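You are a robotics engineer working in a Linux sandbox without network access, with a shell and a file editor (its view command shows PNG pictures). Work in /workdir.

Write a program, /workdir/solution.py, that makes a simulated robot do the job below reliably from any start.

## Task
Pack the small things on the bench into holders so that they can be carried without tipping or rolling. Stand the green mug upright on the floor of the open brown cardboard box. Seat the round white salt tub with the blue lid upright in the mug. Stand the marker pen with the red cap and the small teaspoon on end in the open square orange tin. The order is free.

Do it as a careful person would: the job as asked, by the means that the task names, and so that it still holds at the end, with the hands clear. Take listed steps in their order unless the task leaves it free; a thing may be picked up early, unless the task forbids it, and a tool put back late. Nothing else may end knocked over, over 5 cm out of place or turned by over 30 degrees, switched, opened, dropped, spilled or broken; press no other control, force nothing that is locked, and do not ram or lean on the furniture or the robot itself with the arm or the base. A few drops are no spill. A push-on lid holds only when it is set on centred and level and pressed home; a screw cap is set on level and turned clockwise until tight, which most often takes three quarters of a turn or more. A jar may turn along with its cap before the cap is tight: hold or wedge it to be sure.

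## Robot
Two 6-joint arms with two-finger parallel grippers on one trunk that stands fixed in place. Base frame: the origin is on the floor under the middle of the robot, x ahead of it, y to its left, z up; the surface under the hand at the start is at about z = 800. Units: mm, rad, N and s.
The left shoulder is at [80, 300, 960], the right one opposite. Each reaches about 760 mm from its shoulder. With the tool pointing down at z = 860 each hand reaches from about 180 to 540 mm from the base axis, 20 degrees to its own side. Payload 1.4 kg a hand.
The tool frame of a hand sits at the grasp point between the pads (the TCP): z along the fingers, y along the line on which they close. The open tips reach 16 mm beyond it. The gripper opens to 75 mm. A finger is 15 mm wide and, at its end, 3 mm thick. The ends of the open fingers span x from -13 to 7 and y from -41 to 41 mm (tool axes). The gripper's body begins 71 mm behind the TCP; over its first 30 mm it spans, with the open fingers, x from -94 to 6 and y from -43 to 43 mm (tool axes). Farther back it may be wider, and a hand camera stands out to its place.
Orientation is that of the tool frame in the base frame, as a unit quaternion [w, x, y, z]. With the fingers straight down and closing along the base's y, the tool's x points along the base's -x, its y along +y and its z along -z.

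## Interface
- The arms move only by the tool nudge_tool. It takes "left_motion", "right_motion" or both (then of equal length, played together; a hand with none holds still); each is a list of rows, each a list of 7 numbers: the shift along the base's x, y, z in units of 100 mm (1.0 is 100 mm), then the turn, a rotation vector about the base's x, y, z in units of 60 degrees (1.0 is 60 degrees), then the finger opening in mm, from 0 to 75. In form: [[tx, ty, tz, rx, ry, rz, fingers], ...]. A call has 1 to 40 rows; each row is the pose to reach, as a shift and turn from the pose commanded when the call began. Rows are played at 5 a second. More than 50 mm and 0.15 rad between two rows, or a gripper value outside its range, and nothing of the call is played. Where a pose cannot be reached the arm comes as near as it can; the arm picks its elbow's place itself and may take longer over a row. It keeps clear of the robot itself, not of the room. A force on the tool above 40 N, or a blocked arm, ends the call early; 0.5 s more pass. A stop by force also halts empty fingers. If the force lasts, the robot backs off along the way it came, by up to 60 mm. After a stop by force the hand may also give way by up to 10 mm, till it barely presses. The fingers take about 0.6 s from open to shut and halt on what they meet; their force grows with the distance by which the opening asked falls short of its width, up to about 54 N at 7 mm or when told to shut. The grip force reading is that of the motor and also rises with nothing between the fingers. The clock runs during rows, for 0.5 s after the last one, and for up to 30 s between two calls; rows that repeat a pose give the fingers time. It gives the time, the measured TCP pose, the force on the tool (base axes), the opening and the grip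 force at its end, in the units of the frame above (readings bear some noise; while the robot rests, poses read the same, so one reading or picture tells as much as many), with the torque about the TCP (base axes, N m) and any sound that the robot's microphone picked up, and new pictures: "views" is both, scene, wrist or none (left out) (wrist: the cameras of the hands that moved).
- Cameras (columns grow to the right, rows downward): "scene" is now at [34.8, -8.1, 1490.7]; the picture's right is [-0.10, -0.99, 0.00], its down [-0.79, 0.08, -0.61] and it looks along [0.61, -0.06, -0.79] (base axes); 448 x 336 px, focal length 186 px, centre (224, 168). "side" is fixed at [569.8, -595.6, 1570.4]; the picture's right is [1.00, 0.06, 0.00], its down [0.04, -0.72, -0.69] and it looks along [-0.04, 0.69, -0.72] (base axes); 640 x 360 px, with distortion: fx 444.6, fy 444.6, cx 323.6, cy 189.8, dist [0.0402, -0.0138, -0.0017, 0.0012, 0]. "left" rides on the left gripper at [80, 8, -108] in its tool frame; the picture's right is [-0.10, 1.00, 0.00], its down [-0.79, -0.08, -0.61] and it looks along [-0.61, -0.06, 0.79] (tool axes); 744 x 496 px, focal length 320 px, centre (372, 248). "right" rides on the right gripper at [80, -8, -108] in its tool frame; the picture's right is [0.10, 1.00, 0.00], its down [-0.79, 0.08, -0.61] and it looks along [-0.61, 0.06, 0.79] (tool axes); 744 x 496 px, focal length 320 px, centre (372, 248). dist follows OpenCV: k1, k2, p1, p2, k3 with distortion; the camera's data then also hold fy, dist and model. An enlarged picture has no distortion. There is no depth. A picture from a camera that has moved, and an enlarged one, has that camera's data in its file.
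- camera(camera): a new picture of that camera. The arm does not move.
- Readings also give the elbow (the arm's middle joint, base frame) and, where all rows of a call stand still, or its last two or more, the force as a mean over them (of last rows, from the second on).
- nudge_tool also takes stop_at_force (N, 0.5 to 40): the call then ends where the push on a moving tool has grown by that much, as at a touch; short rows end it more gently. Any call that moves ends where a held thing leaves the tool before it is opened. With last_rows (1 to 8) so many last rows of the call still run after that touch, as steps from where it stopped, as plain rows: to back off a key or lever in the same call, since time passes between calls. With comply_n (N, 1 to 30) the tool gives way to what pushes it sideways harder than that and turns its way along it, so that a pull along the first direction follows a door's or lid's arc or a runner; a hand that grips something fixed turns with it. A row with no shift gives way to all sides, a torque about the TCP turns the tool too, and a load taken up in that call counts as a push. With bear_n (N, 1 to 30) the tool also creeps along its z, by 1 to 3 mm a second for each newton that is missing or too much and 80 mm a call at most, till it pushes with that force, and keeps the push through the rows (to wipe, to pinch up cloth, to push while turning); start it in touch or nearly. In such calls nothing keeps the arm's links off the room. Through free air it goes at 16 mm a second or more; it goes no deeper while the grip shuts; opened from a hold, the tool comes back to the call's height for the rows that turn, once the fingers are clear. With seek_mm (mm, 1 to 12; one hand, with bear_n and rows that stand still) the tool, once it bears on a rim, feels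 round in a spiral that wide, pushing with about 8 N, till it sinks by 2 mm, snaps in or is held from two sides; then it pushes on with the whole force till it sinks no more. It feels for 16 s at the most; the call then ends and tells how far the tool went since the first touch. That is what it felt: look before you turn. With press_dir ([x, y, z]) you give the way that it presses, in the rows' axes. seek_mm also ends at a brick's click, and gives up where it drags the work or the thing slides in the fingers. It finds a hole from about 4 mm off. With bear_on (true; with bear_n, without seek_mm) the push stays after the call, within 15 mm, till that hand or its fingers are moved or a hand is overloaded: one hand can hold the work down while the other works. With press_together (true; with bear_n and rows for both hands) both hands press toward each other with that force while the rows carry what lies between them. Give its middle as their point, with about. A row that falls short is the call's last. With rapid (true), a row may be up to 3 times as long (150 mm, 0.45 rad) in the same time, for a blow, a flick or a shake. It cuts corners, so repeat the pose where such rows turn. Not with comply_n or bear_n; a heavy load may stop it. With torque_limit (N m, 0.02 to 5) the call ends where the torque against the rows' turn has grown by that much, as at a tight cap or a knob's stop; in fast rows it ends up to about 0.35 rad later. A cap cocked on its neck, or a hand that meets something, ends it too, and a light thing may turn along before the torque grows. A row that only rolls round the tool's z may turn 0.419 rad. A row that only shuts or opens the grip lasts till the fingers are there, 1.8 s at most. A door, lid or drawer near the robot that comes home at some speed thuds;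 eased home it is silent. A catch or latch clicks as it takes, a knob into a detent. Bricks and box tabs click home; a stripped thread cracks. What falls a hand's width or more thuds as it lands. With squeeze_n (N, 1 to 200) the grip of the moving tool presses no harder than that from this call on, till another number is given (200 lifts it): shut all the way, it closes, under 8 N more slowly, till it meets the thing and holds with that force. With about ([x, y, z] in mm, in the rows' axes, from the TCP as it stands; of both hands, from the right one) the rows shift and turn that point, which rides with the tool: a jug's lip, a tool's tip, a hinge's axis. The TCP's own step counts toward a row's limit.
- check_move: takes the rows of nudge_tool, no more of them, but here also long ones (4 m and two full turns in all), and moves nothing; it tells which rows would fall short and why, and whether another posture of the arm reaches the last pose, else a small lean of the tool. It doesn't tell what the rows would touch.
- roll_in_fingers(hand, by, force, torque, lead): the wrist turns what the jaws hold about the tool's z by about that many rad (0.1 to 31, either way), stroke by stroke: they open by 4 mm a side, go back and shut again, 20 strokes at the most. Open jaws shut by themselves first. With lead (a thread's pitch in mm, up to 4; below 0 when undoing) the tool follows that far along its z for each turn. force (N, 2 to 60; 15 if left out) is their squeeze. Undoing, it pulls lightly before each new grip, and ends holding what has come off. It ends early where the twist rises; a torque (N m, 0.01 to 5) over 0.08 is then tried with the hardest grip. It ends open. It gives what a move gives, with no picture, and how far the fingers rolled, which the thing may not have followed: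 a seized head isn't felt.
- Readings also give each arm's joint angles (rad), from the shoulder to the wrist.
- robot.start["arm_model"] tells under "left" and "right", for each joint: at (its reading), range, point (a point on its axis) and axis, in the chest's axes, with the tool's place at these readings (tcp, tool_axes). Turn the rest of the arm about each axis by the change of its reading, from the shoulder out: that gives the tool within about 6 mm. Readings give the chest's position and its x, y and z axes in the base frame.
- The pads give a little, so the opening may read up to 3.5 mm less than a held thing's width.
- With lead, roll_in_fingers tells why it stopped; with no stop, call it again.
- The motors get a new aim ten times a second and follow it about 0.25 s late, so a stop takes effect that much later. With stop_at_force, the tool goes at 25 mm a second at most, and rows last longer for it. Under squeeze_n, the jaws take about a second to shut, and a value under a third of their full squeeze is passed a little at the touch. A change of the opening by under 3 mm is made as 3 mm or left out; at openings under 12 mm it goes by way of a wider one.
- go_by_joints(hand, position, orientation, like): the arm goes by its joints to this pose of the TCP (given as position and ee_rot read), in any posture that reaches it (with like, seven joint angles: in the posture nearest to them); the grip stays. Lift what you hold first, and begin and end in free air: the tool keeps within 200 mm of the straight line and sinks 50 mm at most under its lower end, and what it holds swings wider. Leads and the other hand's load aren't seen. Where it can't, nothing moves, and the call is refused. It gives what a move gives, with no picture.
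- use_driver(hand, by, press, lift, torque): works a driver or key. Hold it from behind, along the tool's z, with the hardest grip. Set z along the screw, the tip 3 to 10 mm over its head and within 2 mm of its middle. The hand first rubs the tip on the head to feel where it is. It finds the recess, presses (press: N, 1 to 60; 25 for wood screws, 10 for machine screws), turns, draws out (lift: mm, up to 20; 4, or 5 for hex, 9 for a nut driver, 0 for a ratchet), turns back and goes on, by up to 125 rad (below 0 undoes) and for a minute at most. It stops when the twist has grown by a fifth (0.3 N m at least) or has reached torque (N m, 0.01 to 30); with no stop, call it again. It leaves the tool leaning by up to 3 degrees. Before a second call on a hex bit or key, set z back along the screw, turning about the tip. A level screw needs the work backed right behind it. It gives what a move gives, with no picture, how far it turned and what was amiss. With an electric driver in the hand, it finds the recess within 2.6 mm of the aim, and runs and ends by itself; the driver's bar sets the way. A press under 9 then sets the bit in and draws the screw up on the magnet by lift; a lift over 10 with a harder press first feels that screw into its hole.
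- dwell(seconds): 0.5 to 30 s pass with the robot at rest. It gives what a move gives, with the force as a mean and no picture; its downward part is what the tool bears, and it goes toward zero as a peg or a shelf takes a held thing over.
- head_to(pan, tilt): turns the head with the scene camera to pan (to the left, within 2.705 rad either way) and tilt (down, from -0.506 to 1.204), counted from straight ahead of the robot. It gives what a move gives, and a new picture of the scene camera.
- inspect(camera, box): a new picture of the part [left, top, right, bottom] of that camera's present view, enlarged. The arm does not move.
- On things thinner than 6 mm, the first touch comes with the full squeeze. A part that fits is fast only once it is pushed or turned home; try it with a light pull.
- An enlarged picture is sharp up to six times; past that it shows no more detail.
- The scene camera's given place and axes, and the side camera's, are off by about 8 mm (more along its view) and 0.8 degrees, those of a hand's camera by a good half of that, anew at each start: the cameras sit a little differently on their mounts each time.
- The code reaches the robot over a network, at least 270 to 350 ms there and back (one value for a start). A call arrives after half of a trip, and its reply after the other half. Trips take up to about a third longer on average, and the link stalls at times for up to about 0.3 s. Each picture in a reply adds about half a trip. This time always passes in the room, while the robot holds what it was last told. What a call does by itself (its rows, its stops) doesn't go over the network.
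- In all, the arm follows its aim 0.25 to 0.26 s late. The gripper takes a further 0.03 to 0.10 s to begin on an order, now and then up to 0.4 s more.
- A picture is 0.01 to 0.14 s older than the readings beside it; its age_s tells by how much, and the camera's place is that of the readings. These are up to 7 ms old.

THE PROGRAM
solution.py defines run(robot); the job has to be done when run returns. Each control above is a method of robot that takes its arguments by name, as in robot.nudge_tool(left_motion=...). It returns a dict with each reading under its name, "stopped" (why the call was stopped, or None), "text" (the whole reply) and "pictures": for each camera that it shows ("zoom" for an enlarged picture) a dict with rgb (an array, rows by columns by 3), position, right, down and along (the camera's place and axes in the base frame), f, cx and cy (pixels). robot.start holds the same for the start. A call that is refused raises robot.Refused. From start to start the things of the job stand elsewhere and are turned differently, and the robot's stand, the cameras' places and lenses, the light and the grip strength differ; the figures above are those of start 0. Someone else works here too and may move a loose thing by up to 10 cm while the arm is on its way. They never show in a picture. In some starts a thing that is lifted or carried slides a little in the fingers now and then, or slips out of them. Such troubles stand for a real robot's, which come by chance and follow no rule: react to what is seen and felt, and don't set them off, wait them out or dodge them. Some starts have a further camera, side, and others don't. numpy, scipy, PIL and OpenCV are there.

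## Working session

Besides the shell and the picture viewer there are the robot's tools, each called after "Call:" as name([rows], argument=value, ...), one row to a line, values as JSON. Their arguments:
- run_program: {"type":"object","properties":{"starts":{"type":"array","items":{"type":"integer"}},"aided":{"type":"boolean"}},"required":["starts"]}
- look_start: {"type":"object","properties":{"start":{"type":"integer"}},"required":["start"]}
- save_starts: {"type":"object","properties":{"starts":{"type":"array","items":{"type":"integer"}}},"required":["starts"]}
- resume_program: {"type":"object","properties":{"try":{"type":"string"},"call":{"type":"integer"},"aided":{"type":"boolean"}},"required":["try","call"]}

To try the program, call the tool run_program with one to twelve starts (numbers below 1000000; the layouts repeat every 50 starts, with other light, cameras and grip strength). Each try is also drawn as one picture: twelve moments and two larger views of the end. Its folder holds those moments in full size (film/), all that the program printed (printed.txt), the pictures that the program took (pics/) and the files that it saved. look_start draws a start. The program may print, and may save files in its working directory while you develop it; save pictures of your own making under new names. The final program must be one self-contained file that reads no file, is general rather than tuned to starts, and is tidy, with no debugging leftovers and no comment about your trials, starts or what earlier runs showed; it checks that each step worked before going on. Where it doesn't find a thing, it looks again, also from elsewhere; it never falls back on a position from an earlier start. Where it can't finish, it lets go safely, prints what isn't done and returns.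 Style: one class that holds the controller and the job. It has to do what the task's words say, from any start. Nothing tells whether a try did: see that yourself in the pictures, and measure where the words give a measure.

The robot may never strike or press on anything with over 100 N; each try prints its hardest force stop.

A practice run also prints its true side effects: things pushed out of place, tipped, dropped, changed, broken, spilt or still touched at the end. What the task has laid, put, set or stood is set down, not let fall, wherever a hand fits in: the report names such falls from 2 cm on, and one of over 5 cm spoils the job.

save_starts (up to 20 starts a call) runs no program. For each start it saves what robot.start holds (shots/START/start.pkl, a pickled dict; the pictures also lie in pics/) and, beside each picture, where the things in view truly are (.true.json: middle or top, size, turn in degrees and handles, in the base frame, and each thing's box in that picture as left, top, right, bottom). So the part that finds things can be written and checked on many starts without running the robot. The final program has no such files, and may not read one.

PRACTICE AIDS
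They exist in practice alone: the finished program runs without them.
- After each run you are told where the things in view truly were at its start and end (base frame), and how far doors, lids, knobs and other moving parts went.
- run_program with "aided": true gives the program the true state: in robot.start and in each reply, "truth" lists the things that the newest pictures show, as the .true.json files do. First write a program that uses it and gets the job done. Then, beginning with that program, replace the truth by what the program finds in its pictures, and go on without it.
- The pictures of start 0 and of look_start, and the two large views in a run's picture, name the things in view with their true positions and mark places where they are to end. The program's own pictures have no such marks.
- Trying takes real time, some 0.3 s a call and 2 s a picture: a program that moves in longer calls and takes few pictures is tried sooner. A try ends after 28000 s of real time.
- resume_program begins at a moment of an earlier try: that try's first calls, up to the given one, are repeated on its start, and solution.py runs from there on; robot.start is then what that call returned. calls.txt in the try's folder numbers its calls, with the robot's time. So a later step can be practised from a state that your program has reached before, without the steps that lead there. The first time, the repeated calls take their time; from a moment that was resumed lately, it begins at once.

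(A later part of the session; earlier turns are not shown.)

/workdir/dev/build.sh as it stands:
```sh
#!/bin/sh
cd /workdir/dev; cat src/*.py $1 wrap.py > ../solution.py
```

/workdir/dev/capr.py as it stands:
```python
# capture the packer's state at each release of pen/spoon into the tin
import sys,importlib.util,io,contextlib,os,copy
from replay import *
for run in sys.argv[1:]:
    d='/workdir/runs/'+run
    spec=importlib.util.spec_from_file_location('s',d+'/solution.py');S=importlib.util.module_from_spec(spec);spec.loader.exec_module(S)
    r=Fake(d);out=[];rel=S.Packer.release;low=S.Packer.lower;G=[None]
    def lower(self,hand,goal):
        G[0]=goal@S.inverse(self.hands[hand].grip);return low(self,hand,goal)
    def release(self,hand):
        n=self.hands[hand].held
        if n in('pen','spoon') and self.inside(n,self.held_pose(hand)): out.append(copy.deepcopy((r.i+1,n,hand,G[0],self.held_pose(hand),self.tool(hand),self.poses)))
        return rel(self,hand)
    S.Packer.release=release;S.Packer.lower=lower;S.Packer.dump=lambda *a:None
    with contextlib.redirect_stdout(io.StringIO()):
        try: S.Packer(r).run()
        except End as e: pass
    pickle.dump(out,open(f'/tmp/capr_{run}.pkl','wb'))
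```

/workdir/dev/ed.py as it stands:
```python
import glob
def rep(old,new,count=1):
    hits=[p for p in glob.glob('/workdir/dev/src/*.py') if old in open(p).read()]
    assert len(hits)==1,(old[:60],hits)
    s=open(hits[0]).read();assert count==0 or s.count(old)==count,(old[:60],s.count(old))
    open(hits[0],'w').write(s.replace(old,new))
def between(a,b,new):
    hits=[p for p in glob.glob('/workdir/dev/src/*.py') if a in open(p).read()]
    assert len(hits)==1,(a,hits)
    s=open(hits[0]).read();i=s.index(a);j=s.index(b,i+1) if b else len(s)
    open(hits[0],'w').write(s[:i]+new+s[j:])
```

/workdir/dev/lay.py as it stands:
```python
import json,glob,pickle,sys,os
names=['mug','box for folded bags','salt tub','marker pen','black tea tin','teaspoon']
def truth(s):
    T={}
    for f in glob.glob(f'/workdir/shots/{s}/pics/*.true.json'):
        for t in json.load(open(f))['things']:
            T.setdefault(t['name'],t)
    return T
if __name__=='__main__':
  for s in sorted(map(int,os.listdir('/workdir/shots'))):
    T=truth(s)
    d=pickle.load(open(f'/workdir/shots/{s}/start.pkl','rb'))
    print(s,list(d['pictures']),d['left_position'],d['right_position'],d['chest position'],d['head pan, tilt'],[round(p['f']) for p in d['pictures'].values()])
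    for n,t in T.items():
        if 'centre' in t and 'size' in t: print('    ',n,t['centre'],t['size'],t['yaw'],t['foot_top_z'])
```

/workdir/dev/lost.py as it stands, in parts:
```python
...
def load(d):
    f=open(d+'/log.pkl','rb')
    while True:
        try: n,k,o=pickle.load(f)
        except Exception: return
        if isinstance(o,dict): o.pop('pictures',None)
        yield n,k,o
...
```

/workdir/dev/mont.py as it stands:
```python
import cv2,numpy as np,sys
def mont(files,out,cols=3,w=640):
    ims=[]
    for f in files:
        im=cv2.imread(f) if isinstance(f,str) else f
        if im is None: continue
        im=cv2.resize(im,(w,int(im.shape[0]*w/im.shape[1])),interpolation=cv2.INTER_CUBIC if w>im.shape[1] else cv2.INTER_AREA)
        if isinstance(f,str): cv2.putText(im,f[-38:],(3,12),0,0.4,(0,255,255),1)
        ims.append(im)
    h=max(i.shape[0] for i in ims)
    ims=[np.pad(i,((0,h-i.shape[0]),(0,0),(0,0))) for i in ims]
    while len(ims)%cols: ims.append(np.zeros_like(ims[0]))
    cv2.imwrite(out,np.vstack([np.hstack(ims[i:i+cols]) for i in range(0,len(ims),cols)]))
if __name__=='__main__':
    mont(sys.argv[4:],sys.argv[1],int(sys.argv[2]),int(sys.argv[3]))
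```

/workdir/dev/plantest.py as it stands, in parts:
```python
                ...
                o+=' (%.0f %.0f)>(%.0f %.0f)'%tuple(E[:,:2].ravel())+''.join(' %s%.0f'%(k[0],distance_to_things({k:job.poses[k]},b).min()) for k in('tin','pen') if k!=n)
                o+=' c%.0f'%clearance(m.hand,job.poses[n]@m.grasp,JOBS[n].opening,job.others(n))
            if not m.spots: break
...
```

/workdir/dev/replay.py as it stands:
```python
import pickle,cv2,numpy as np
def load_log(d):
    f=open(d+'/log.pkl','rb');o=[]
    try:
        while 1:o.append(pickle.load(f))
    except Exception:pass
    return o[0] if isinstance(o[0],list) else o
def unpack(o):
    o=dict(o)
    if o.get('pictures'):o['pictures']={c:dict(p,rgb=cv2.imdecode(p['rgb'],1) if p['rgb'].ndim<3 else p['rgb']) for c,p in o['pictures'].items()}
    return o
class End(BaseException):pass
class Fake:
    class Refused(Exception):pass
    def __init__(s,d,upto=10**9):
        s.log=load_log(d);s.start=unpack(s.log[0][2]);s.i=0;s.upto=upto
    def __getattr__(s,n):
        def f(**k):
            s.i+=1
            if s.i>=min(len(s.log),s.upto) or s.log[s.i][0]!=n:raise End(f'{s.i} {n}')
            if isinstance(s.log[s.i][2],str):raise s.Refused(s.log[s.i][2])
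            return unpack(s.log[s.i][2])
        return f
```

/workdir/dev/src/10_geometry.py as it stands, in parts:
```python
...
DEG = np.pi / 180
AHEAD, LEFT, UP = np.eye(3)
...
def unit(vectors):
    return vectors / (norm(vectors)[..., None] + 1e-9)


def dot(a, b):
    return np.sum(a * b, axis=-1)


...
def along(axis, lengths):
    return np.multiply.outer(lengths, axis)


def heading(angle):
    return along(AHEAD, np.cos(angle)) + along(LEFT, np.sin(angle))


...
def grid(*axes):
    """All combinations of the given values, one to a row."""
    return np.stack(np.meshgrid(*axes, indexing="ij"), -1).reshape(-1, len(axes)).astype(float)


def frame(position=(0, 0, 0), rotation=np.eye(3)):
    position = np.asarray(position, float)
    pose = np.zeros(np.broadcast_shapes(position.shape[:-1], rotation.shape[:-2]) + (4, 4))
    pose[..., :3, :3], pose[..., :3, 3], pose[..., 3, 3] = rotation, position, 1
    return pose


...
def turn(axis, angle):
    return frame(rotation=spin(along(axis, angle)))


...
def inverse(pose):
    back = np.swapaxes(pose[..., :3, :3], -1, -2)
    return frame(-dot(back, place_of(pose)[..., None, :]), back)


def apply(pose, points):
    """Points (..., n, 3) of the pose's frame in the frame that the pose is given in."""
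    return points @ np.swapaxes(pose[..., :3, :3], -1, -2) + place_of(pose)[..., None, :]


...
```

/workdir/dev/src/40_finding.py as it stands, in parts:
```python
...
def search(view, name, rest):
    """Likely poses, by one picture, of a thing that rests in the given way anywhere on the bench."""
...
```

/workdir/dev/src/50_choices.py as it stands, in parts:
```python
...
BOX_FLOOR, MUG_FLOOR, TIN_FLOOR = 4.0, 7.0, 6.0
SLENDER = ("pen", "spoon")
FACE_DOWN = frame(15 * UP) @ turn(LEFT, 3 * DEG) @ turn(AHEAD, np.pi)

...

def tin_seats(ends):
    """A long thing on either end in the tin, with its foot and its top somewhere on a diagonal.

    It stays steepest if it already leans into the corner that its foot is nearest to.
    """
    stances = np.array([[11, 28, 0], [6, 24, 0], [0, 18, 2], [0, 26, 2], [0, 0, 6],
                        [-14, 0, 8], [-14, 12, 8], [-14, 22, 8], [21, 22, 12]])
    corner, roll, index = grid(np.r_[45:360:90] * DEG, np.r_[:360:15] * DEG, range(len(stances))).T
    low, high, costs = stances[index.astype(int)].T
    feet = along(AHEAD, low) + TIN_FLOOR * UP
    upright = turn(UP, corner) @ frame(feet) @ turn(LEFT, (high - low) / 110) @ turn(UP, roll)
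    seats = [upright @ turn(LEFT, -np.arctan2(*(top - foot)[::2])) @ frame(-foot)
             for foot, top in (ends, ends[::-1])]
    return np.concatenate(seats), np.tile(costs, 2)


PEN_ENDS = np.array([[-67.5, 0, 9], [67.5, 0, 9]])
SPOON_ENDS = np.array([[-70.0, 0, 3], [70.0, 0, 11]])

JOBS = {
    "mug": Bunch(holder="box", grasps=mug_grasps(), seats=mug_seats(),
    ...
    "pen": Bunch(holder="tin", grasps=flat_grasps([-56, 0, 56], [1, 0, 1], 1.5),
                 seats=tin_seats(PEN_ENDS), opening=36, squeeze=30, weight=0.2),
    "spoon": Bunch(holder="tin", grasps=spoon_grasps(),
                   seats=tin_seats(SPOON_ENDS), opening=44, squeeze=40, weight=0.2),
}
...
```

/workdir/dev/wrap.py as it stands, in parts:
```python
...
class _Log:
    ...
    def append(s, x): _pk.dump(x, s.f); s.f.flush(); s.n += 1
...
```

View /workdir/runs/047_start230/film.png

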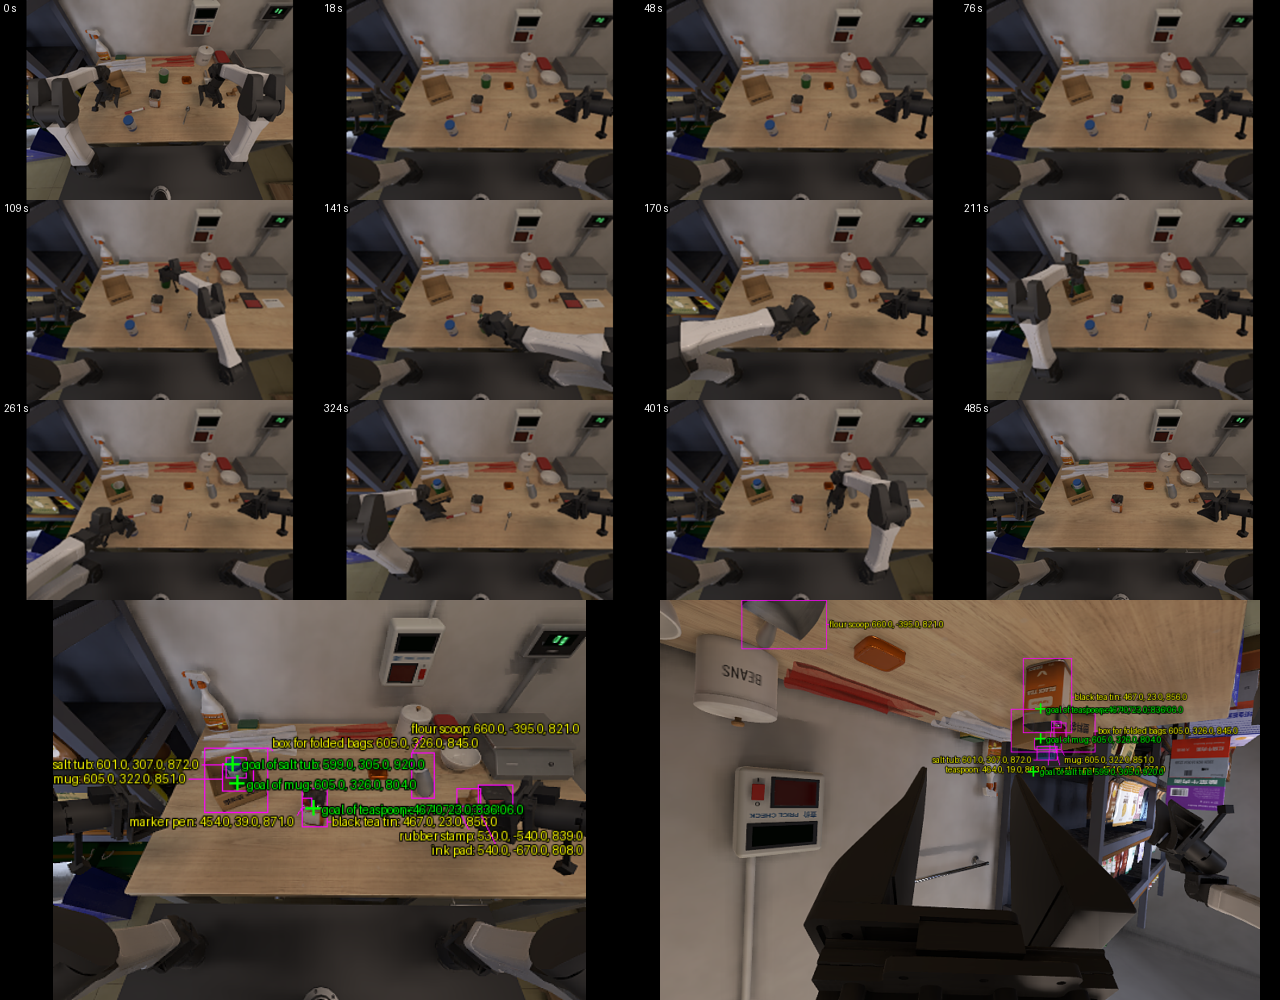

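```bash
cd /workdir/dev && grep -A9 "^MOVE tub" ../runs/047_start203/out.txt | grep "grip\|in hand" | cut -c1-130; python - <<'E'
import replay,numpy as np
L=replay.load_log('/workdir/runs/047_start203')
for i in [*range(189,194),*range(229,234),*range(269,277),*range(314,319),*range(528,540)]:
    n,k,o=L[i]
    if n=='nudge_tool': print(i,len(k['left_motion']),(np.array(k['left_motion'][-1][:3])*100).round(),o['time_s'],o['left_position'],o['left_width'],o['left_grasp_force'],[l[:60] for l in o['text'].split('\n') if 'sound' in l or 'heard' in l or 'stopped' in l])
E
grep "locate tub" ../runs/047_start203/out.txt | cut -c1-60 | uniq | head -12
```

```text
  grip 57.0 26.6 [-0.6, 0.3, 1.6] [-0.1  0.3 -0. ]
  grip 55.5 30.3 [-3.5, 0.9, 0.9] [-0.8  0.9 -1.6]
  grip 56.2 25.8 [-2.1, 0.6, 0.8] [-0.2  0.6 -0.7]
  in hand [ 0.3  0.1 -0.3  0.  -0.5  0. ] 0.66 1.0 [np.float64(0.46)] 56.2
  grip 56.8 27.2 [-0.5, -0.6, 1.0] [0.1 0.4 0.3]
  grip 56.0 26.0 [-1.1, 0.0, -0.1] [-0.8  0.4 -0.4]
  in hand [ 0.2 -0.1 -0.5  0.   0.1 -0.1] 0.57 1.0 [np.float64(0.47)] 56.0
  in hand [ 9.6 -0.7  0.8 -0.3  0.5  1.1] 0.44 1.0 [np.float64(0.48), np.float64(0.66), np.float64(0.44)] 53.1
190 5 [0. 0. 0.] 262.2 [411.6, 265.8, 909.4] 57.0 26.6 []
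191 3 [13. -1. 21.] 263.6 [411.8, 265.9, 910.2] 57.0 26.8 []
192 5 [-0.  0. 36.] 267.0 [422.7, 265.4, 962.8] 13.0 0.0 ['stopped in row 5 (left hand): the held thing left the tool; ']
229 5 [0. 0. 0.] 307.1 [408.9, 265.1, 910.9] 55.5 30.3 []
230 3 [13. -1. 22.] 308.6 [410.3, 264.6, 911.5] 55.5 30.2 []
231 5 [-1.  1. 36.] 310.4 [414.2, 265.1, 952.4] 55.7 0.0 []
232 1 [-4.  0. -5.] 311.8 [418.9, 265.2, 961.8] 19.8 0.1 ['stopped in row 1 (left hand): the held thing left the tool; ']
270 5 [0. 0. 0.] 352.8 [402.3, 265.4, 910.0] 56.2 25.8 []
271 3 [13. -1. 22.] 354.3 [402.7, 266.2, 911.0] 56.2 25.9 []
272 5 [-1. -1. 36.] 356.2 [398.3, 265.0, 934.3] 56.2 25.6 []
273 1 [4. 0. 9.] 357.2 [402.7, 265.2, 944.4] 56.2 25.7 []
275 14 [200.  95. 100.] 360.7 [426.5, 267.3, 1052.2] 26.2 0.1 ['stopped in row 5 (left hand): the held thing left the tool; ']
276 3 [0. 0. 0.] 362.2 [426.6, 267.8, 1052.2] 0.0 6.3 []
315 5 [0. 0. 0.] 404.7 [416.5, 265.8, 906.2] 56.8 27.2 []
316 3 [10. -2. 18.] 406.2 [416.8, 266.3, 907.0] 56.8 27.2 []
317 5 [-0. -0. 37.] 409.6 [424.2, 265.1, 955.8] 6.1 0.0 ['stopped in row 5 (left hand): the held thing left the tool; ']
528 1 [ 4.  1. -6.] 668.7 [411.0, 273.2, 907.9] 74.7 0.1 []
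530 1 [ 1.  0. -1.] 670.4 [410.5, 273.2, 904.7] 74.7 0.1 []
531 1 [2. 0. 2.] 671.5 [410.9, 274.5, 905.2] 74.7 0.1 []
532 1 [ 1. -1.  2.] 672.6 [411.8, 273.8, 905.8] 74.7 0.0 []
533 1 [ 1. -0.  1.] 673.6 [413.5, 273.8, 907.4] 74.7 0.0 []
534 5 [0. 0. 0.] 676.5 [413.4, 273.2, 907.7] 56.0 26.0 []
535 3 [10. -2. 20.] 678.0 [414.3, 273.4, 908.8] 56.0 26.4 []
536 5 [-1. -0. 37.] 679.8 [412.7, 273.8, 939.5] 56.0 25.7 []
537 1 [ 1. -1.  4.] 680.9 [415.1, 273.0, 943.0] 56.0 25.9 []
539 15 [187.  88. 104.] 685.8 [602.7, 356.3, 1044.4] 53.1 30.9 []
  locate tub [(array([404.7, 271.2, 800. ]), 15, np.float64(
  locate tub [(array([414.3, 272.2, 800. ]), 0, np.float64(1
  locate tub [(array([414.1, 272.2, 800. ]), 1, np.float64(0
  locate tub [(array([414. , 272.2, 800. ]), 1, np.float64(0
  locate tub [(array([410.4, 272.7, 800. ]), 2, np.float64(0
  locate tub [(array([404.3, 272.9, 800. ]), 3, np.float64(0
  locate tub [(array([417.4, 273. , 800. ]), 4, np.float64(0
  locate tub [(array([413.3, 280.4, 800. ]), 4, np.float64(0
  locate tub [(array([413.6, 280.4, 800. ]), 2, np.float64(0
  locate tub [(array([413.6, 280.4, 800. ]), 4, np.float64(0
  locate tub [(array([413.7, 280.5, 800. ]), -1, np.float64(
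  locate tub [(array([610.1, 364.7, 811. ]), -34, np.float64
```

```bash
cd /workdir/dev && python - <<'E'
import glob,re,numpy as np
R=[]
for f in sorted(glob.glob('/workdir/runs/0*/out.txt')):
    n=int(f.split('/')[3][:3])
    if n<29 or n in(44,45,46): continue
    T=open(f).read()
    for b in re.split(r'\n(?=MOVE|TOW)',T):
        if not b.startswith('MOVE tub'): continue
        g=re.search(r'  grip ([\d.]+) ([\d.]+)',b)
        if not g: continue
        w=[float(l.split()[-1]) for l in b.split('\n') if l.startswith('  in hand')]
        R.append((float(g[1]),float(g[2]),(w[-1]-float(g[1])) if w else 0,'left the tool' in b))
R=np.array(R);print(len(R))
for lo,hi in((0,27),(27,29),(29,31),(31,50)):
    m=(R[:,1]>=lo)&(R[:,1]<hi);print('force',lo,hi,m.sum(),'out',R[m,3].sum(),'slid',((R[m,2]<-0.5)&(R[m,3]==0)).sum())
for lo,hi in((0,54.5),(54.5,55.5),(55.5,56.5),(56.5,60)):
    m=(R[:,0]>=lo)&(R[:,0]<hi);print('width',lo,hi,m.sum(),'out',R[m,3].sum(),'slid',((R[m,2]<-0.5)&(R[m,3]==0)).sum())
E
```

```text
70
force 0 27 23 out 5.0 slid 2
force 27 29 29 out 3.0 slid 2
force 29 31 12 out 1.0 slid 1
force 31 50 6 out 0.0 slid 2
width 0 54.5 1 out 0.0 slid 0
width 54.5 55.5 10 out 0.0 slid 1
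width 55.5 56.5 25 out 4.0 slid 5
width 56.5 60 34 out 5.0 slid 1
```

```bash
cd /workdir/dev && (python capr.py 047_start203 047_start205 047_start213 047_start220 & python capr.py 047_start225 047_start228 047_start229 047_start230 047_start231; wait); cat > /tmp/t9.py <<'E'
from t1 import *
import glob
END={203:(519,-90,873,148,538,-98),205:(481,-217,864,166,483,-228),213:(526,-126,873,-19,508,-115),220:(642,-236,872,-147,661,-219),225:(390,-57,872,-159,414,-54),228:(442,-10,872,-71,430,10),229:(421,-125,864,59,416,-123),230:(464,19,863,-161,467,23),231:(514,-111,872,128,527,-131)}
rows=[]
for f in sorted(glob.glob('/tmp/capr_047*')):
    s=int(f.split('start')[1][:-4]);e=END[s]
    for i,n,hand,goal,held,tool,poses in pickle.load(open(f,'rb')):
        if n!='spoon': continue
        E=SPOON_ENDS;T=inverse(poses['tin'])
        g=apply(T@goal,E);h=apply(T@held,E)
        p=apply(T@poses['pen'],PEN_ENDS);p=p[np.argsort(p[:,2])]
        mid=T[:3,:3]@[e[0]-e[4],e[1]-e[5],0]
        print(e[2],s,'call',i,'goal',g[:,:2].round().ravel(),'held',h.round().ravel(),'fing',(T@tool)[:3,2],'face',(T@held)[:2,2],'pen',p[:,:2].round().ravel(),'| mid',mid[:2].round(),'dir',(T[:3,:3]@heading(e[3]*DEG))[:2])
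E
cd /tmp; python t9.py | sed 's/\. / /g; s/\.\]/]/g; s/  */ /g' | sort
```

```text
863 230 call 336 goal [ -8 -8 -23 -23] held [ -5 -11 0 -22 -24 139] fing [ 0.7 -0.7 -0 ] face [-0.7 0.7] pen [-1 -2 27 27] | mid [-4 2] dir [-0.5 0.9]
864 205 call 328 goal [ 8 8 23 23] held [ 8 4 2 23 21 140] fing [ 0.2 -1 -0.2] face [-0.2 1 ] pen [ -6 -3 -27 -25] | mid [11 2] dir [0.2 1 ]
864 229 call 385 goal [ 8 -8 23 -23] held [ 9 -6 2 22 -23 140] fing [ 0.7 0.7 -0.1] face [-0.7 -0.7] pen [ -4 2 -26 28] | mid [ 5 -2] dir [0.5 0.8]
872 220 call 473 goal [ -8 8 -23 23] held [ -8 4 0 -23 23 139] fing [ 0.7 -0.7 -0 ] face [-0.7 0.7] pen [ 6 -6 25 -26] | mid [-18 18] dir [-0.6 0.8]
872 225 call 335 goal [ -8 8 -24 22] held [ -2 8 -2 -20 23 137] fing [ 1 -0 -0.3] face [-1 -0] pen [ -4 -8 -25 -28] | mid [-22 11] dir [-1 0.2]
872 228 call 299 goal [ -8 -8 -23 -23] held [ -4 -10 2 -21 -23 140] fing [ 0.9 -0.2 -0.4] face [-1 0.2] pen [ 1 4 28 27] | mid [-19 -14] dir [-0.9 -0.4]
872 231 call 458 goal [ 8 8 23 23] held [ 6 4 1 22 22 139] fing [-0.7 -0.7 -0.2] face [0.7 0.7] pen [ 1 -2 -26 -27] | mid [17 17] dir [0.6 0.8]
873 203 call 484 goal [ -8 8 -23 23] held [ -4 7 4 -22 23 142] fing [1 0.3 0 ] face [-1 -0.3] pen [ 4 6 27 26] | mid [-13 16] dir [-0.5 0.9]
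873 213 call 335 goal [ -8 -8 -23 -23] held [ -6 -11 4 -23 -23 142] fing [ 0.2 -1 -0 ] face [-0.3 1 ] pen [ 6 -5 26 -28] | mid [-11 -18] dir [-0.3 -0.9]
```

```bash
cd /workdir/dev && python - <<'E'
from ed import *
between('def tin_seats(ends):','JOBS = {','''def tin_seats(ends, ways):
    """A long thing on either end in the tin, with its foot and its top out along one of these ways.

    It stays steepest if it already leans toward the side that its foot is nearest to.
    """
    stances = np.array([[11, 28, 0], [6, 24, 0], [0, 18, 2], [0, 26, 2], [0, 1, 6],
                        [-14, 0, 8], [-14, 12, 8], [-14, 22, 8], [21, 22, 12]])
    way, roll, index = grid(ways * DEG, np.r_[:360:15] * DEG, range(len(stances))).T
    low, high, costs = stances[index.astype(int)].T
    feet = along(AHEAD, low) + TIN_FLOOR * UP
    upright = turn(UP, way) @ frame(feet) @ turn(LEFT, (high - low) / 110) @ turn(UP, roll)
    seats = [upright @ turn(LEFT, -np.arctan2(*(top - foot)[::2])) @ frame(-foot)
             for foot, top in (ends, ends[::-1])]
    return np.concatenate(seats), np.tile(costs, 2)


def pen_seats():
    return tin_seats(PEN_ENDS, np.r_[45:360:90])


def spoon_seats():
    """The spoon leans most steadily on both edges of its bowl."""
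    seats, costs = tin_seats(SPOON_ENDS, np.r_[:360:45])
    length = np.diff(apply(seats, SPOON_ENDS), axis=1)[:, 0]
    facing = dot(unit(length[:, :2] * length[:, 2:]), seats[:, :2, 2])
    return seats, costs + np.minimum(25 * (1 - facing) ** 2, 8)


''')
rep('''FACE_DOWN = frame(''','''PEN_ENDS = np.array([[-67.5, 0, 9], [67.5, 0, 9]])
SPOON_ENDS = np.array([[-70.0, 0, 3], [70.0, 0, 11]])
FACE_DOWN = frame(''')
rep('seats=tin_seats(PEN_ENDS)','seats=pen_seats()')
rep('seats=tin_seats(SPOON_ENDS)','seats=spoon_seats()')
s=open('plantest.py').read()
s=s.replace("                o+=' c%.0f'","                if n=='spoon': o+=' F%.0f'%(np.arccos(unit(E[1,:2]-E[0,:2])@unit((inverse(job.poses['tin'])@job.poses[n])[:2,2]))/DEG)\n                o+=' c%.0f'")
open('plantest.py','w').write(s)
E
./build.sh; (python plantest.py pen,spoon $(seq 0 2 38) > /tmp/a.txt & python plantest.py pen,spoon $(seq 1 2 39) > /tmp/b.txt; wait); cat /tmp/a.txt /tmp/b.txt | sort -n | sed 's/| pen.*>(\(.*\)) t.*| spoon/pen(\1)/'
```

```text
 0 pen(-16 16) R23 21 s54 > R13 -21 s82 x55 75 (-8 -8)>(-23 -23) t3 p-1 F0 c5 5s
 1 pen(-20 20) R11 -7 s82 x53 89 (11 0)>(33 0) t3 p1 F0 c8 2s
 2 pen(-16 16) R12 -7 s59 x53 89 (11 -0)>(33 -0) t3 p0 F0 c8 4s
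 3 pen(20 20) R23 0 s52 x52 89 (-11 -0)>(-33 -0) t2 p1 F75 c10 3s
 4 pen(20 -20) R9 -21 s81 x55 75 (-11 0)>(-33 0) t3 p3 F0 c8 2s
 5 pen(20 -20) R9 -21 s108 x55 75 (-11 0)>(-33 0) t3 p1 F0 c8 2s
 6 pen(20 20) R9 -21 s91 x55 75 (-11 0)>(-33 0) t3 p3 F0 c8 2s
 7 pen(20 -20) R14 -28 s15 x56 68 (-11 0)>(-33 0) t3 p1 F0 c8 4s
 8 pen(-20 -20) R15 -28 s38 x56 68 (-8 8)>(-23 23) t3 p-0 F0 c5 6s
 9 pen(20 20) R10 -28 s108 x56 68 (-0 -11)>(-0 -33) t3 p1 F0 c8 2s
10 pen(-20 -20) R16 7 s50 > R11 -7 s71 x53 89 (-8 8)>(-23 23) t3 p-0 F0 c7 5s
11 pen(20 20) R15 7 s46 > R10 -7 s57 x53 89 (-0 -11)>(-0 -33) t3 p3 F0 c8 4s
12 pen(-20 20) R19 21 s115 > R10 -7 s66 x53 89 (-0 -11)>(-0 -33) t3 p3 F0 c8 4s
13 pen(-20 20) R11 -7 s43 x53 89 (8 -8)>(23 -23) t3 p3 F0 c7 2s
14 pen(-20 -20) R12 -35 s91 x57 61 (0 6)>(0 29) t6 p0 F0 c9 3s
15 pen(-16 16) R18 -7 s93 x53 89 (-4 4)>(-20 20) t5 p-6 F0 c7 4s
16 pen(-20 -20) R16 7 s125 > L9 -7 s49 x53 89 (8 8)>(23 23) t3 p3 F0 c7 7s
17 pen(-20 -20) R11 -14 s74 x54 82 (0 11)>(0 33) t3 p1 F0 c8 2s
18 pen(-20 20) R8 -7 s52 x53 89 (8 -8)>(23 -23) t3 p5 F0 c7 2s
19 pen(20 -20) R10 -14 s82 x54 82 (-11 0)>(-33 0) t3 p1 F0 c8 2s
20 pen(20 -20) R15 0 s78 > R10 -14 s90 x54 82 (-11 -0)>(-33 -0) t3 p3 F0 c8 6s
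21 pen(20 20) R16 -7 s70 > R10 -21 s74 x55 75 (0 -11)>(-0 -33) t3 p3 F0 c8 6s
22 pen(20 20) R33 28 s44 > L8 -14 s36 x54 82 (-11 0)>(-33 0) t3 p3 F0 c8 4s
23 pen(20 20) R15 -7 s111 x53 88 (-0 -11)>(-0 -33) t3 p2 F15 c7 3s
24 pen(-20 20) R15 14 s123 > R8 -14 s62 x54 82 (-0 -11)>(-0 -33) t3 p3 F0 c8 4s
25 pen(20 -20) R15 -28 s66 x56 68 (-8 -8)>(-23 -23) t3 p-0 F0 c5 3s
26 pen(-20 20) R18 7 s121 > R10 -21 s73 x55 75 (11 0)>(33 0) t3 p1 F0 c8 6s
27 pen(20 20) R19 -7 s106 > L8 -7 s46 x53 89 (-0 -11)>(-0 -33) t3 p3 F0 c8 4s
28 pen(20 -20) L14 7 s63 > L6 -7 s62 x53 89 (-8 8)>(-23 23) t3 p5 F0 c7 7s
29 pen(-20 -20) R16 0 s114 > R9 -21 s91 x55 75 (11 -0)>(33 -0) t3 p3 F0 c8 7s
30 pen(-20 20) R10 -7 s78 x53 88 (-0 -11)>(-0 -33) t3 p2 F15 c7 2s
31 pen(20 -20) L12 -7 s14 x53 89 (-8 8)>(-23 23) t3 p5 F0 c7 4s
32 pen(-20 -20) R20 28 s98 > L10 -7 s75 x53 89 (-0 11)>(0 33) t3 p3 F0 c8 4s
33 pen(20 20) R8 -21 s58 x55 75 (-8 -8)>(-23 -23) t3 p5 F0 c5 2s
34 pen(-20 -20) R16 21 s102 > L9 -21 s40 x55 75 (8 8)>(23 23) t3 p4 F0 c5 7s
35 pen(20 -20) R8 -7 s43 x53 89 (-11 -0)>(-33 -0) t3 p3 F0 c8 2s
36 pen(20 20) R8 -7 s60 x53 89 (-8 -8)>(-23 -23) t3 p5 F0 c7 4s
37 pen(-20 -20) R23 0 s104 > R11 -28 s103 x56 68 (11 -0)>(33 -0) t3 p3 F0 c8 4s
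38 pen(20 -20) R22 -7 s115 > R10 -35 s89 x57 61 (-11 -0)>(-33 -0) t3 p3 F0 c8 4s
39 pen(20 -20) R24 28 s87 > R16 -7 s72 x53 82 (0 11)>(0 33) t2 p2 F75 c9 7s
```

```bash
cd /workdir/dev && ls && cat build.sh final.sh && wc -l src/*.py && ./build.sh && wc -l ../solution.py
```

```text
ba0.py
ba1.py
base0.py
bodyfit.py
bodyfit2.py
bodyfit3.py
boxdata.py
boxsearch.py
boxtest.py
build.sh
cache
cache.py
cap.py
capd.py
capr.py
capt.py
captest.py
cm.py
collect.py
data.py
dims.py
drops.py
e1.py
e2.py
e3.py
e4.py
e5.py
ed.py
exp_bowl.py
far.py
feas.py
feasl.py
feast.py
final.sh
findtest.py
kin.py
lag.py
lay.py
lay_down.py
lay_tow.py
lg.py
lost.py
mem.py
mont.py
moved.py
only_mug.py
plantest.py
probe_body.py
reg0.py
replay.py
resume.py
resume_spoon.py
scores.py
seats.py
sg.py
show.sh
slips.py
spots.py
src
sum.py
takes.py
wrap.py
#!/bin/sh
cd /workdir/dev; cat src/*.py $1 wrap.py > ../solution.py
#!/bin/sh
cd /workdir/dev && cat src/*.py | grep -v '#DBG$' > ../solution.py
  225 src/10_geometry.py
  142 src/20_views.py
  144 src/30_shapes.py
  172 src/40_finding.py
  178 src/50_choices.py
  322 src/60_base.py
   98 src/65_look.py
  130 src/70_plan.py
  222 src/80_job.py
 1633 total
1677 ../solution.py
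```

```bash
cd /workdir/dev && cat src/50_choices.py
```

```text
# ------------------------------------------------------------------------- grasps and places

# A grasp is a tool pose in a thing's frame, a seat is a thing's pose in its holder's frame.
# Both come with costs that tell how much less they are liked than the best.
BOX_FLOOR, MUG_FLOOR, TIN_FLOOR = 4.0, 7.0, 6.0
SLENDER = ("pen", "spoon")
PEN_ENDS = np.array([[-67.5, 0, 9], [67.5, 0, 9]])
SPOON_ENDS = np.array([[-70.0, 0, 3], [70.0, 0, 11]])
FACE_DOWN = frame(15 * UP) @ turn(LEFT, 3 * DEG) @ turn(AHEAD, np.pi)


def by_fingertip(point, yaw, lean):
    """A tool with the lower corners of its fingertips either side of a point."""
    return tool_pose(point, yaw, lean) @ frame(-FINGER[0])


def wall_pinches(at, side, lean, depth, beyond):
    """Fingers along the mug's wall, their tips this far under the rim and beyond the angle at."""
    point = ((37 - beyond ** 2 / 140)[:, None] * heading(at) + beyond[:, None] * heading(at + side)
             + along(UP, 95 - depth))
    return by_fingertip(point, at + side, lean)


def mug_grasps():
    """Pinches of the wall; the flatter the fingers lie, the less deep they can reach in."""
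    at, side, lean = (grid(np.r_[45:316:10], [-90, 90], [-20, 0, 15, 28, 40, 50, 58, 66]) * DEG).T
    depth = 42 / np.maximum(np.tan(lean), 1.75)
    return wall_pinches(at, side, lean, depth, depth * np.tan(lean) / 2), 2 * lean ** 8


def towing_grasps():
    """Fingertip pinches of the mug's rim or handle, which reach farther but are too slight to carry."""
    at, side, lean, beyond = (grid(np.r_[40:321:5], [-90, 90], [62, 67, 72, 76, 80], [3, 7, 12])
                              * [DEG, DEG, DEG, 1]).T
    depth = (beyond + 14) / np.tan(lean)
    skew, slant = (grid(np.r_[-45:46:5], [55, 62, 69]) * DEG).T
    handle = by_fingertip([69, 0, 60] - 12 * heading(skew), np.pi + skew, slant)
    rim = wall_pinches(at, side, lean, depth, beyond)
    return [Bunch(grasps=rim, costs=25 / depth + 15 / beyond, opening=24, relief=28),
            Bunch(grasps=handle, costs=8 * skew ** 2, opening=50, relief=12)]


def turning_grasps(hand, name, pose):
    """Pinches across a lying mug or tub; on the mug the fingertips stop short of its full width."""
    yaw, lean, flip, height = (grid(np.r_[:360:12], np.r_[25:156:13], [0, 180], [25, 50, 75])
                               * [DEG, DEG, DEG, 1]).T
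    tools = tool_pose(along(UP, height), yaw, lean) @ turn(UP, flip)
    beyond = dot(apply(tools, FINGER[:3]), heading(yaw)[:, None]).max(1, keepdims=True)
    grasps = shifted(tools, ((-11 if name == "mug" else 10) - beyond) * heading(yaw))
    free = clearance(hand, pose @ grasps, WIDE_OPEN, {name: pose}) > 0
    return [Bunch(grasps=grasps[free], costs=2 * np.cos(lean[free]) ** 2, opening=WIDE_OPEN, relief=5)]


def tub_grasps():
    """Pinches under the lid, which fit into the mug, and nearer the middle, which bear a lying tub."""
    yaw, lean, height = (grid(np.r_[:360:10], [-20, 0, 15, 28, 38, 46, 54, 62, 70], [108, 74])
                         * [DEG, DEG, 1]).T
    return tool_pose(along(UP, height), yaw, lean), lean ** 2 + 3 * (height < 100)


def flat_grasps(places, costs, gap):
    """Pinches across a lying thing at these places, with the fingertips gap above the bench."""
    index, yaw, lean = grid(range(len(places)), [0, np.pi], np.arange(-35, 61, 7) * DEG).T
    tools = tool_pose(along(AHEAD, np.take(places, index.astype(int))), yaw, lean)
    tips = apply(tools, FINGER[[0, 2]])
    shift = (place_of(tools) - tips.mean(1)) * AHEAD / 2 + along(UP, gap - tips[..., 2].min(1))
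    return shifted(tools, shift), np.take(costs, index.astype(int)) + 2 * lean ** 2


def spoon_grasps():
    """Face up, the spoon's bowl and neck stand clear of the bench; face down, its handle does.

    Fingertips that lean in from beyond the bowl have to reach past its taper.
    """
    face_up, up_costs = flat_grasps([-55, -20, 52], [15, 1, 0], 0.0)
    face_down, down_costs = flat_grasps([-52, -25], [0, 0], 4.0)
    deeper = np.maximum(face_up[:, 0, 3] - 52.5, 0) * (face_up[:, 2, 0] < 0)
    grasps = shifted(face_up, along(-AHEAD, deeper)), inverse(FACE_DOWN) @ face_down
    return np.concatenate(grasps), np.append(up_costs + deeper / 2, down_costs)


def mug_seats():
    x, y, yaw = grid([-27, -14, 0, 14, 27], [-37, -18, 0, 18, 37], np.arange(0, 360, 15) * DEG).T
    seats = frame(np.column_stack([x, y, BOX_FLOOR + 0 * x])) @ turn(UP, yaw)
    return seats[np.all(abs(apply(seats, MUG_HANDLE)[..., :2]) < [63, 73], axis=(1, 2))], 0


def tub_seats():
    return frame(MUG_FLOOR * UP) @ turn(UP, np.arange(0, 360, 5) * DEG), 0


def tin_seats(ends, ways):
    """A long thing on either end in the tin, with its foot and its top out along one of these ways.

    It stays steepest if it already leans toward the side that its foot is nearest to.
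    """
    stances = np.array([[11, 28, 0], [6, 24, 0], [0, 18, 2], [0, 26, 2], [0, 1, 6],
                        [-14, 0, 8], [-14, 12, 8], [-14, 22, 8], [21, 22, 12]])
    way, roll, index = grid(ways * DEG, np.r_[:360:15] * DEG, range(len(stances))).T
    low, high, costs = stances[index.astype(int)].T
    feet = along(AHEAD, low) + TIN_FLOOR * UP
    upright = turn(UP, way) @ frame(feet) @ turn(LEFT, (high - low) / 110) @ turn(UP, roll)
    seats = [upright @ turn(LEFT, -np.arctan2(*(top - foot)[::2])) @ frame(-foot)
             for foot, top in (ends, ends[::-1])]
    return np.concatenate(seats), np.tile(costs, 2)


def pen_seats():
    return tin_seats(PEN_ENDS, np.r_[45:360:90])


def spoon_seats():
    """The spoon leans most steadily on both edges of its bowl."""
    seats, costs = tin_seats(SPOON_ENDS, np.r_[:360:45])
    length = np.diff(apply(seats, SPOON_ENDS), axis=1)[:, 0]
    facing = dot(unit(length[:, :2] * length[:, 2:]), seats[:, :2, 2])
    return seats, costs + np.minimum(25 * (1 - facing) ** 2, 8)


JOBS = {
    "mug": Bunch(holder="box", grasps=mug_grasps(), seats=mug_seats(),
                 opening=32, squeeze=200, weight=4.4),
    "tub": Bunch(holder="mug", grasps=tub_grasps(), seats=tub_seats(),
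                 opening=WIDE_OPEN, squeeze=30, weight=3.0),
    "pen": Bunch(holder="tin", grasps=flat_grasps([-56, 0, 56], [1, 0, 1], 1.5),
                 seats=pen_seats(), opening=36, squeeze=30, weight=0.2),
    "spoon": Bunch(holder="tin", grasps=spoon_grasps(),
                   seats=spoon_seats(), opening=44, squeeze=40, weight=0.2),
}


def skewed(grasps, skew):
    """Grasps at a slant to a slender thing, which the closing fingers then turn square to them."""
    return nudged(grasps, np.append(0 * UP, skew * UP))


def approach(name, pose, grasp, distance):
    """The tool on its way to a grasp; a round thing is approached from its top end, even if it lies."""
    return backed_off(pose @ grasp, distance, UP if name in SLENDER else axis_of(pose, 2))


def rise_from(name, pose, obstacles):
    """How far a thing must go straight up to be well clear of what stands close around it."""
    points = apply(pose, bulk_of(name))
    tops = [corners_of(other, place)[:, 2].max() for other, place in obstacles.items()
            if norm(place_of(pose - place)[:2]) < THINGS[other].solids[0].half[0]]
    return max(max(tops + [BENCH + 17]) + 18 - points[:, 2].min(), 0)


def rests_of(name):
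    """The ways in which a thing can rest on the bench."""
    lying = turn(LEFT, np.pi / 2)
    extra = {"tub": [frame(29 * UP) @ lying],
             "mug": [frame(39 * UP) @ lying @ turn(UP, roll * DEG) for roll in (-63, 63)],
             "spoon": [FACE_DOWN]}
    return [shifted(rest, BENCH * UP) for rest in [frame(), *extra.get(name, [])]]


def at_rest(name, pose):
    """The nearest pose in which a thing rests on the bench."""
    rest = max(rests_of(name), key=lambda rest: rest[2, :3] @ pose[2, :3])
    level = np.argmin(abs(rest[2, :3]))
    rest = turn(UP, bearing(axis_of(pose, level)) - bearing(axis_of(rest, level))) @ rest
    centre = THINGS[name].solids[0].centre[None]
    return shifted(rest, (apply(pose, centre) - apply(rest, centre))[0] * [1, 1, 0])


def look_alikes(name, pose):
    """Poses of a round thing that are easily mistaken for this one: turned, slid or end for end."""
    if pose[2, 2] > 0.9:
        return pose @ turn(UP, np.arange(0, 360 / THINGS[name].symmetry, 12) * DEG)
    centre = THINGS[name].solids[0].centre
    flip, slid = grid([0, np.pi], np.arange(-28, 29, 4)).T
    places = (frame(apply(pose, centre[None]) * [1, 1, 0]) @ turn(UP, bearing(axis_of(pose, 2)) + flip)
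              @ frame(along(AHEAD, slid - centre[2])))
    return np.concatenate([places @ rest for rest in rests_of(name)[1:]])
```

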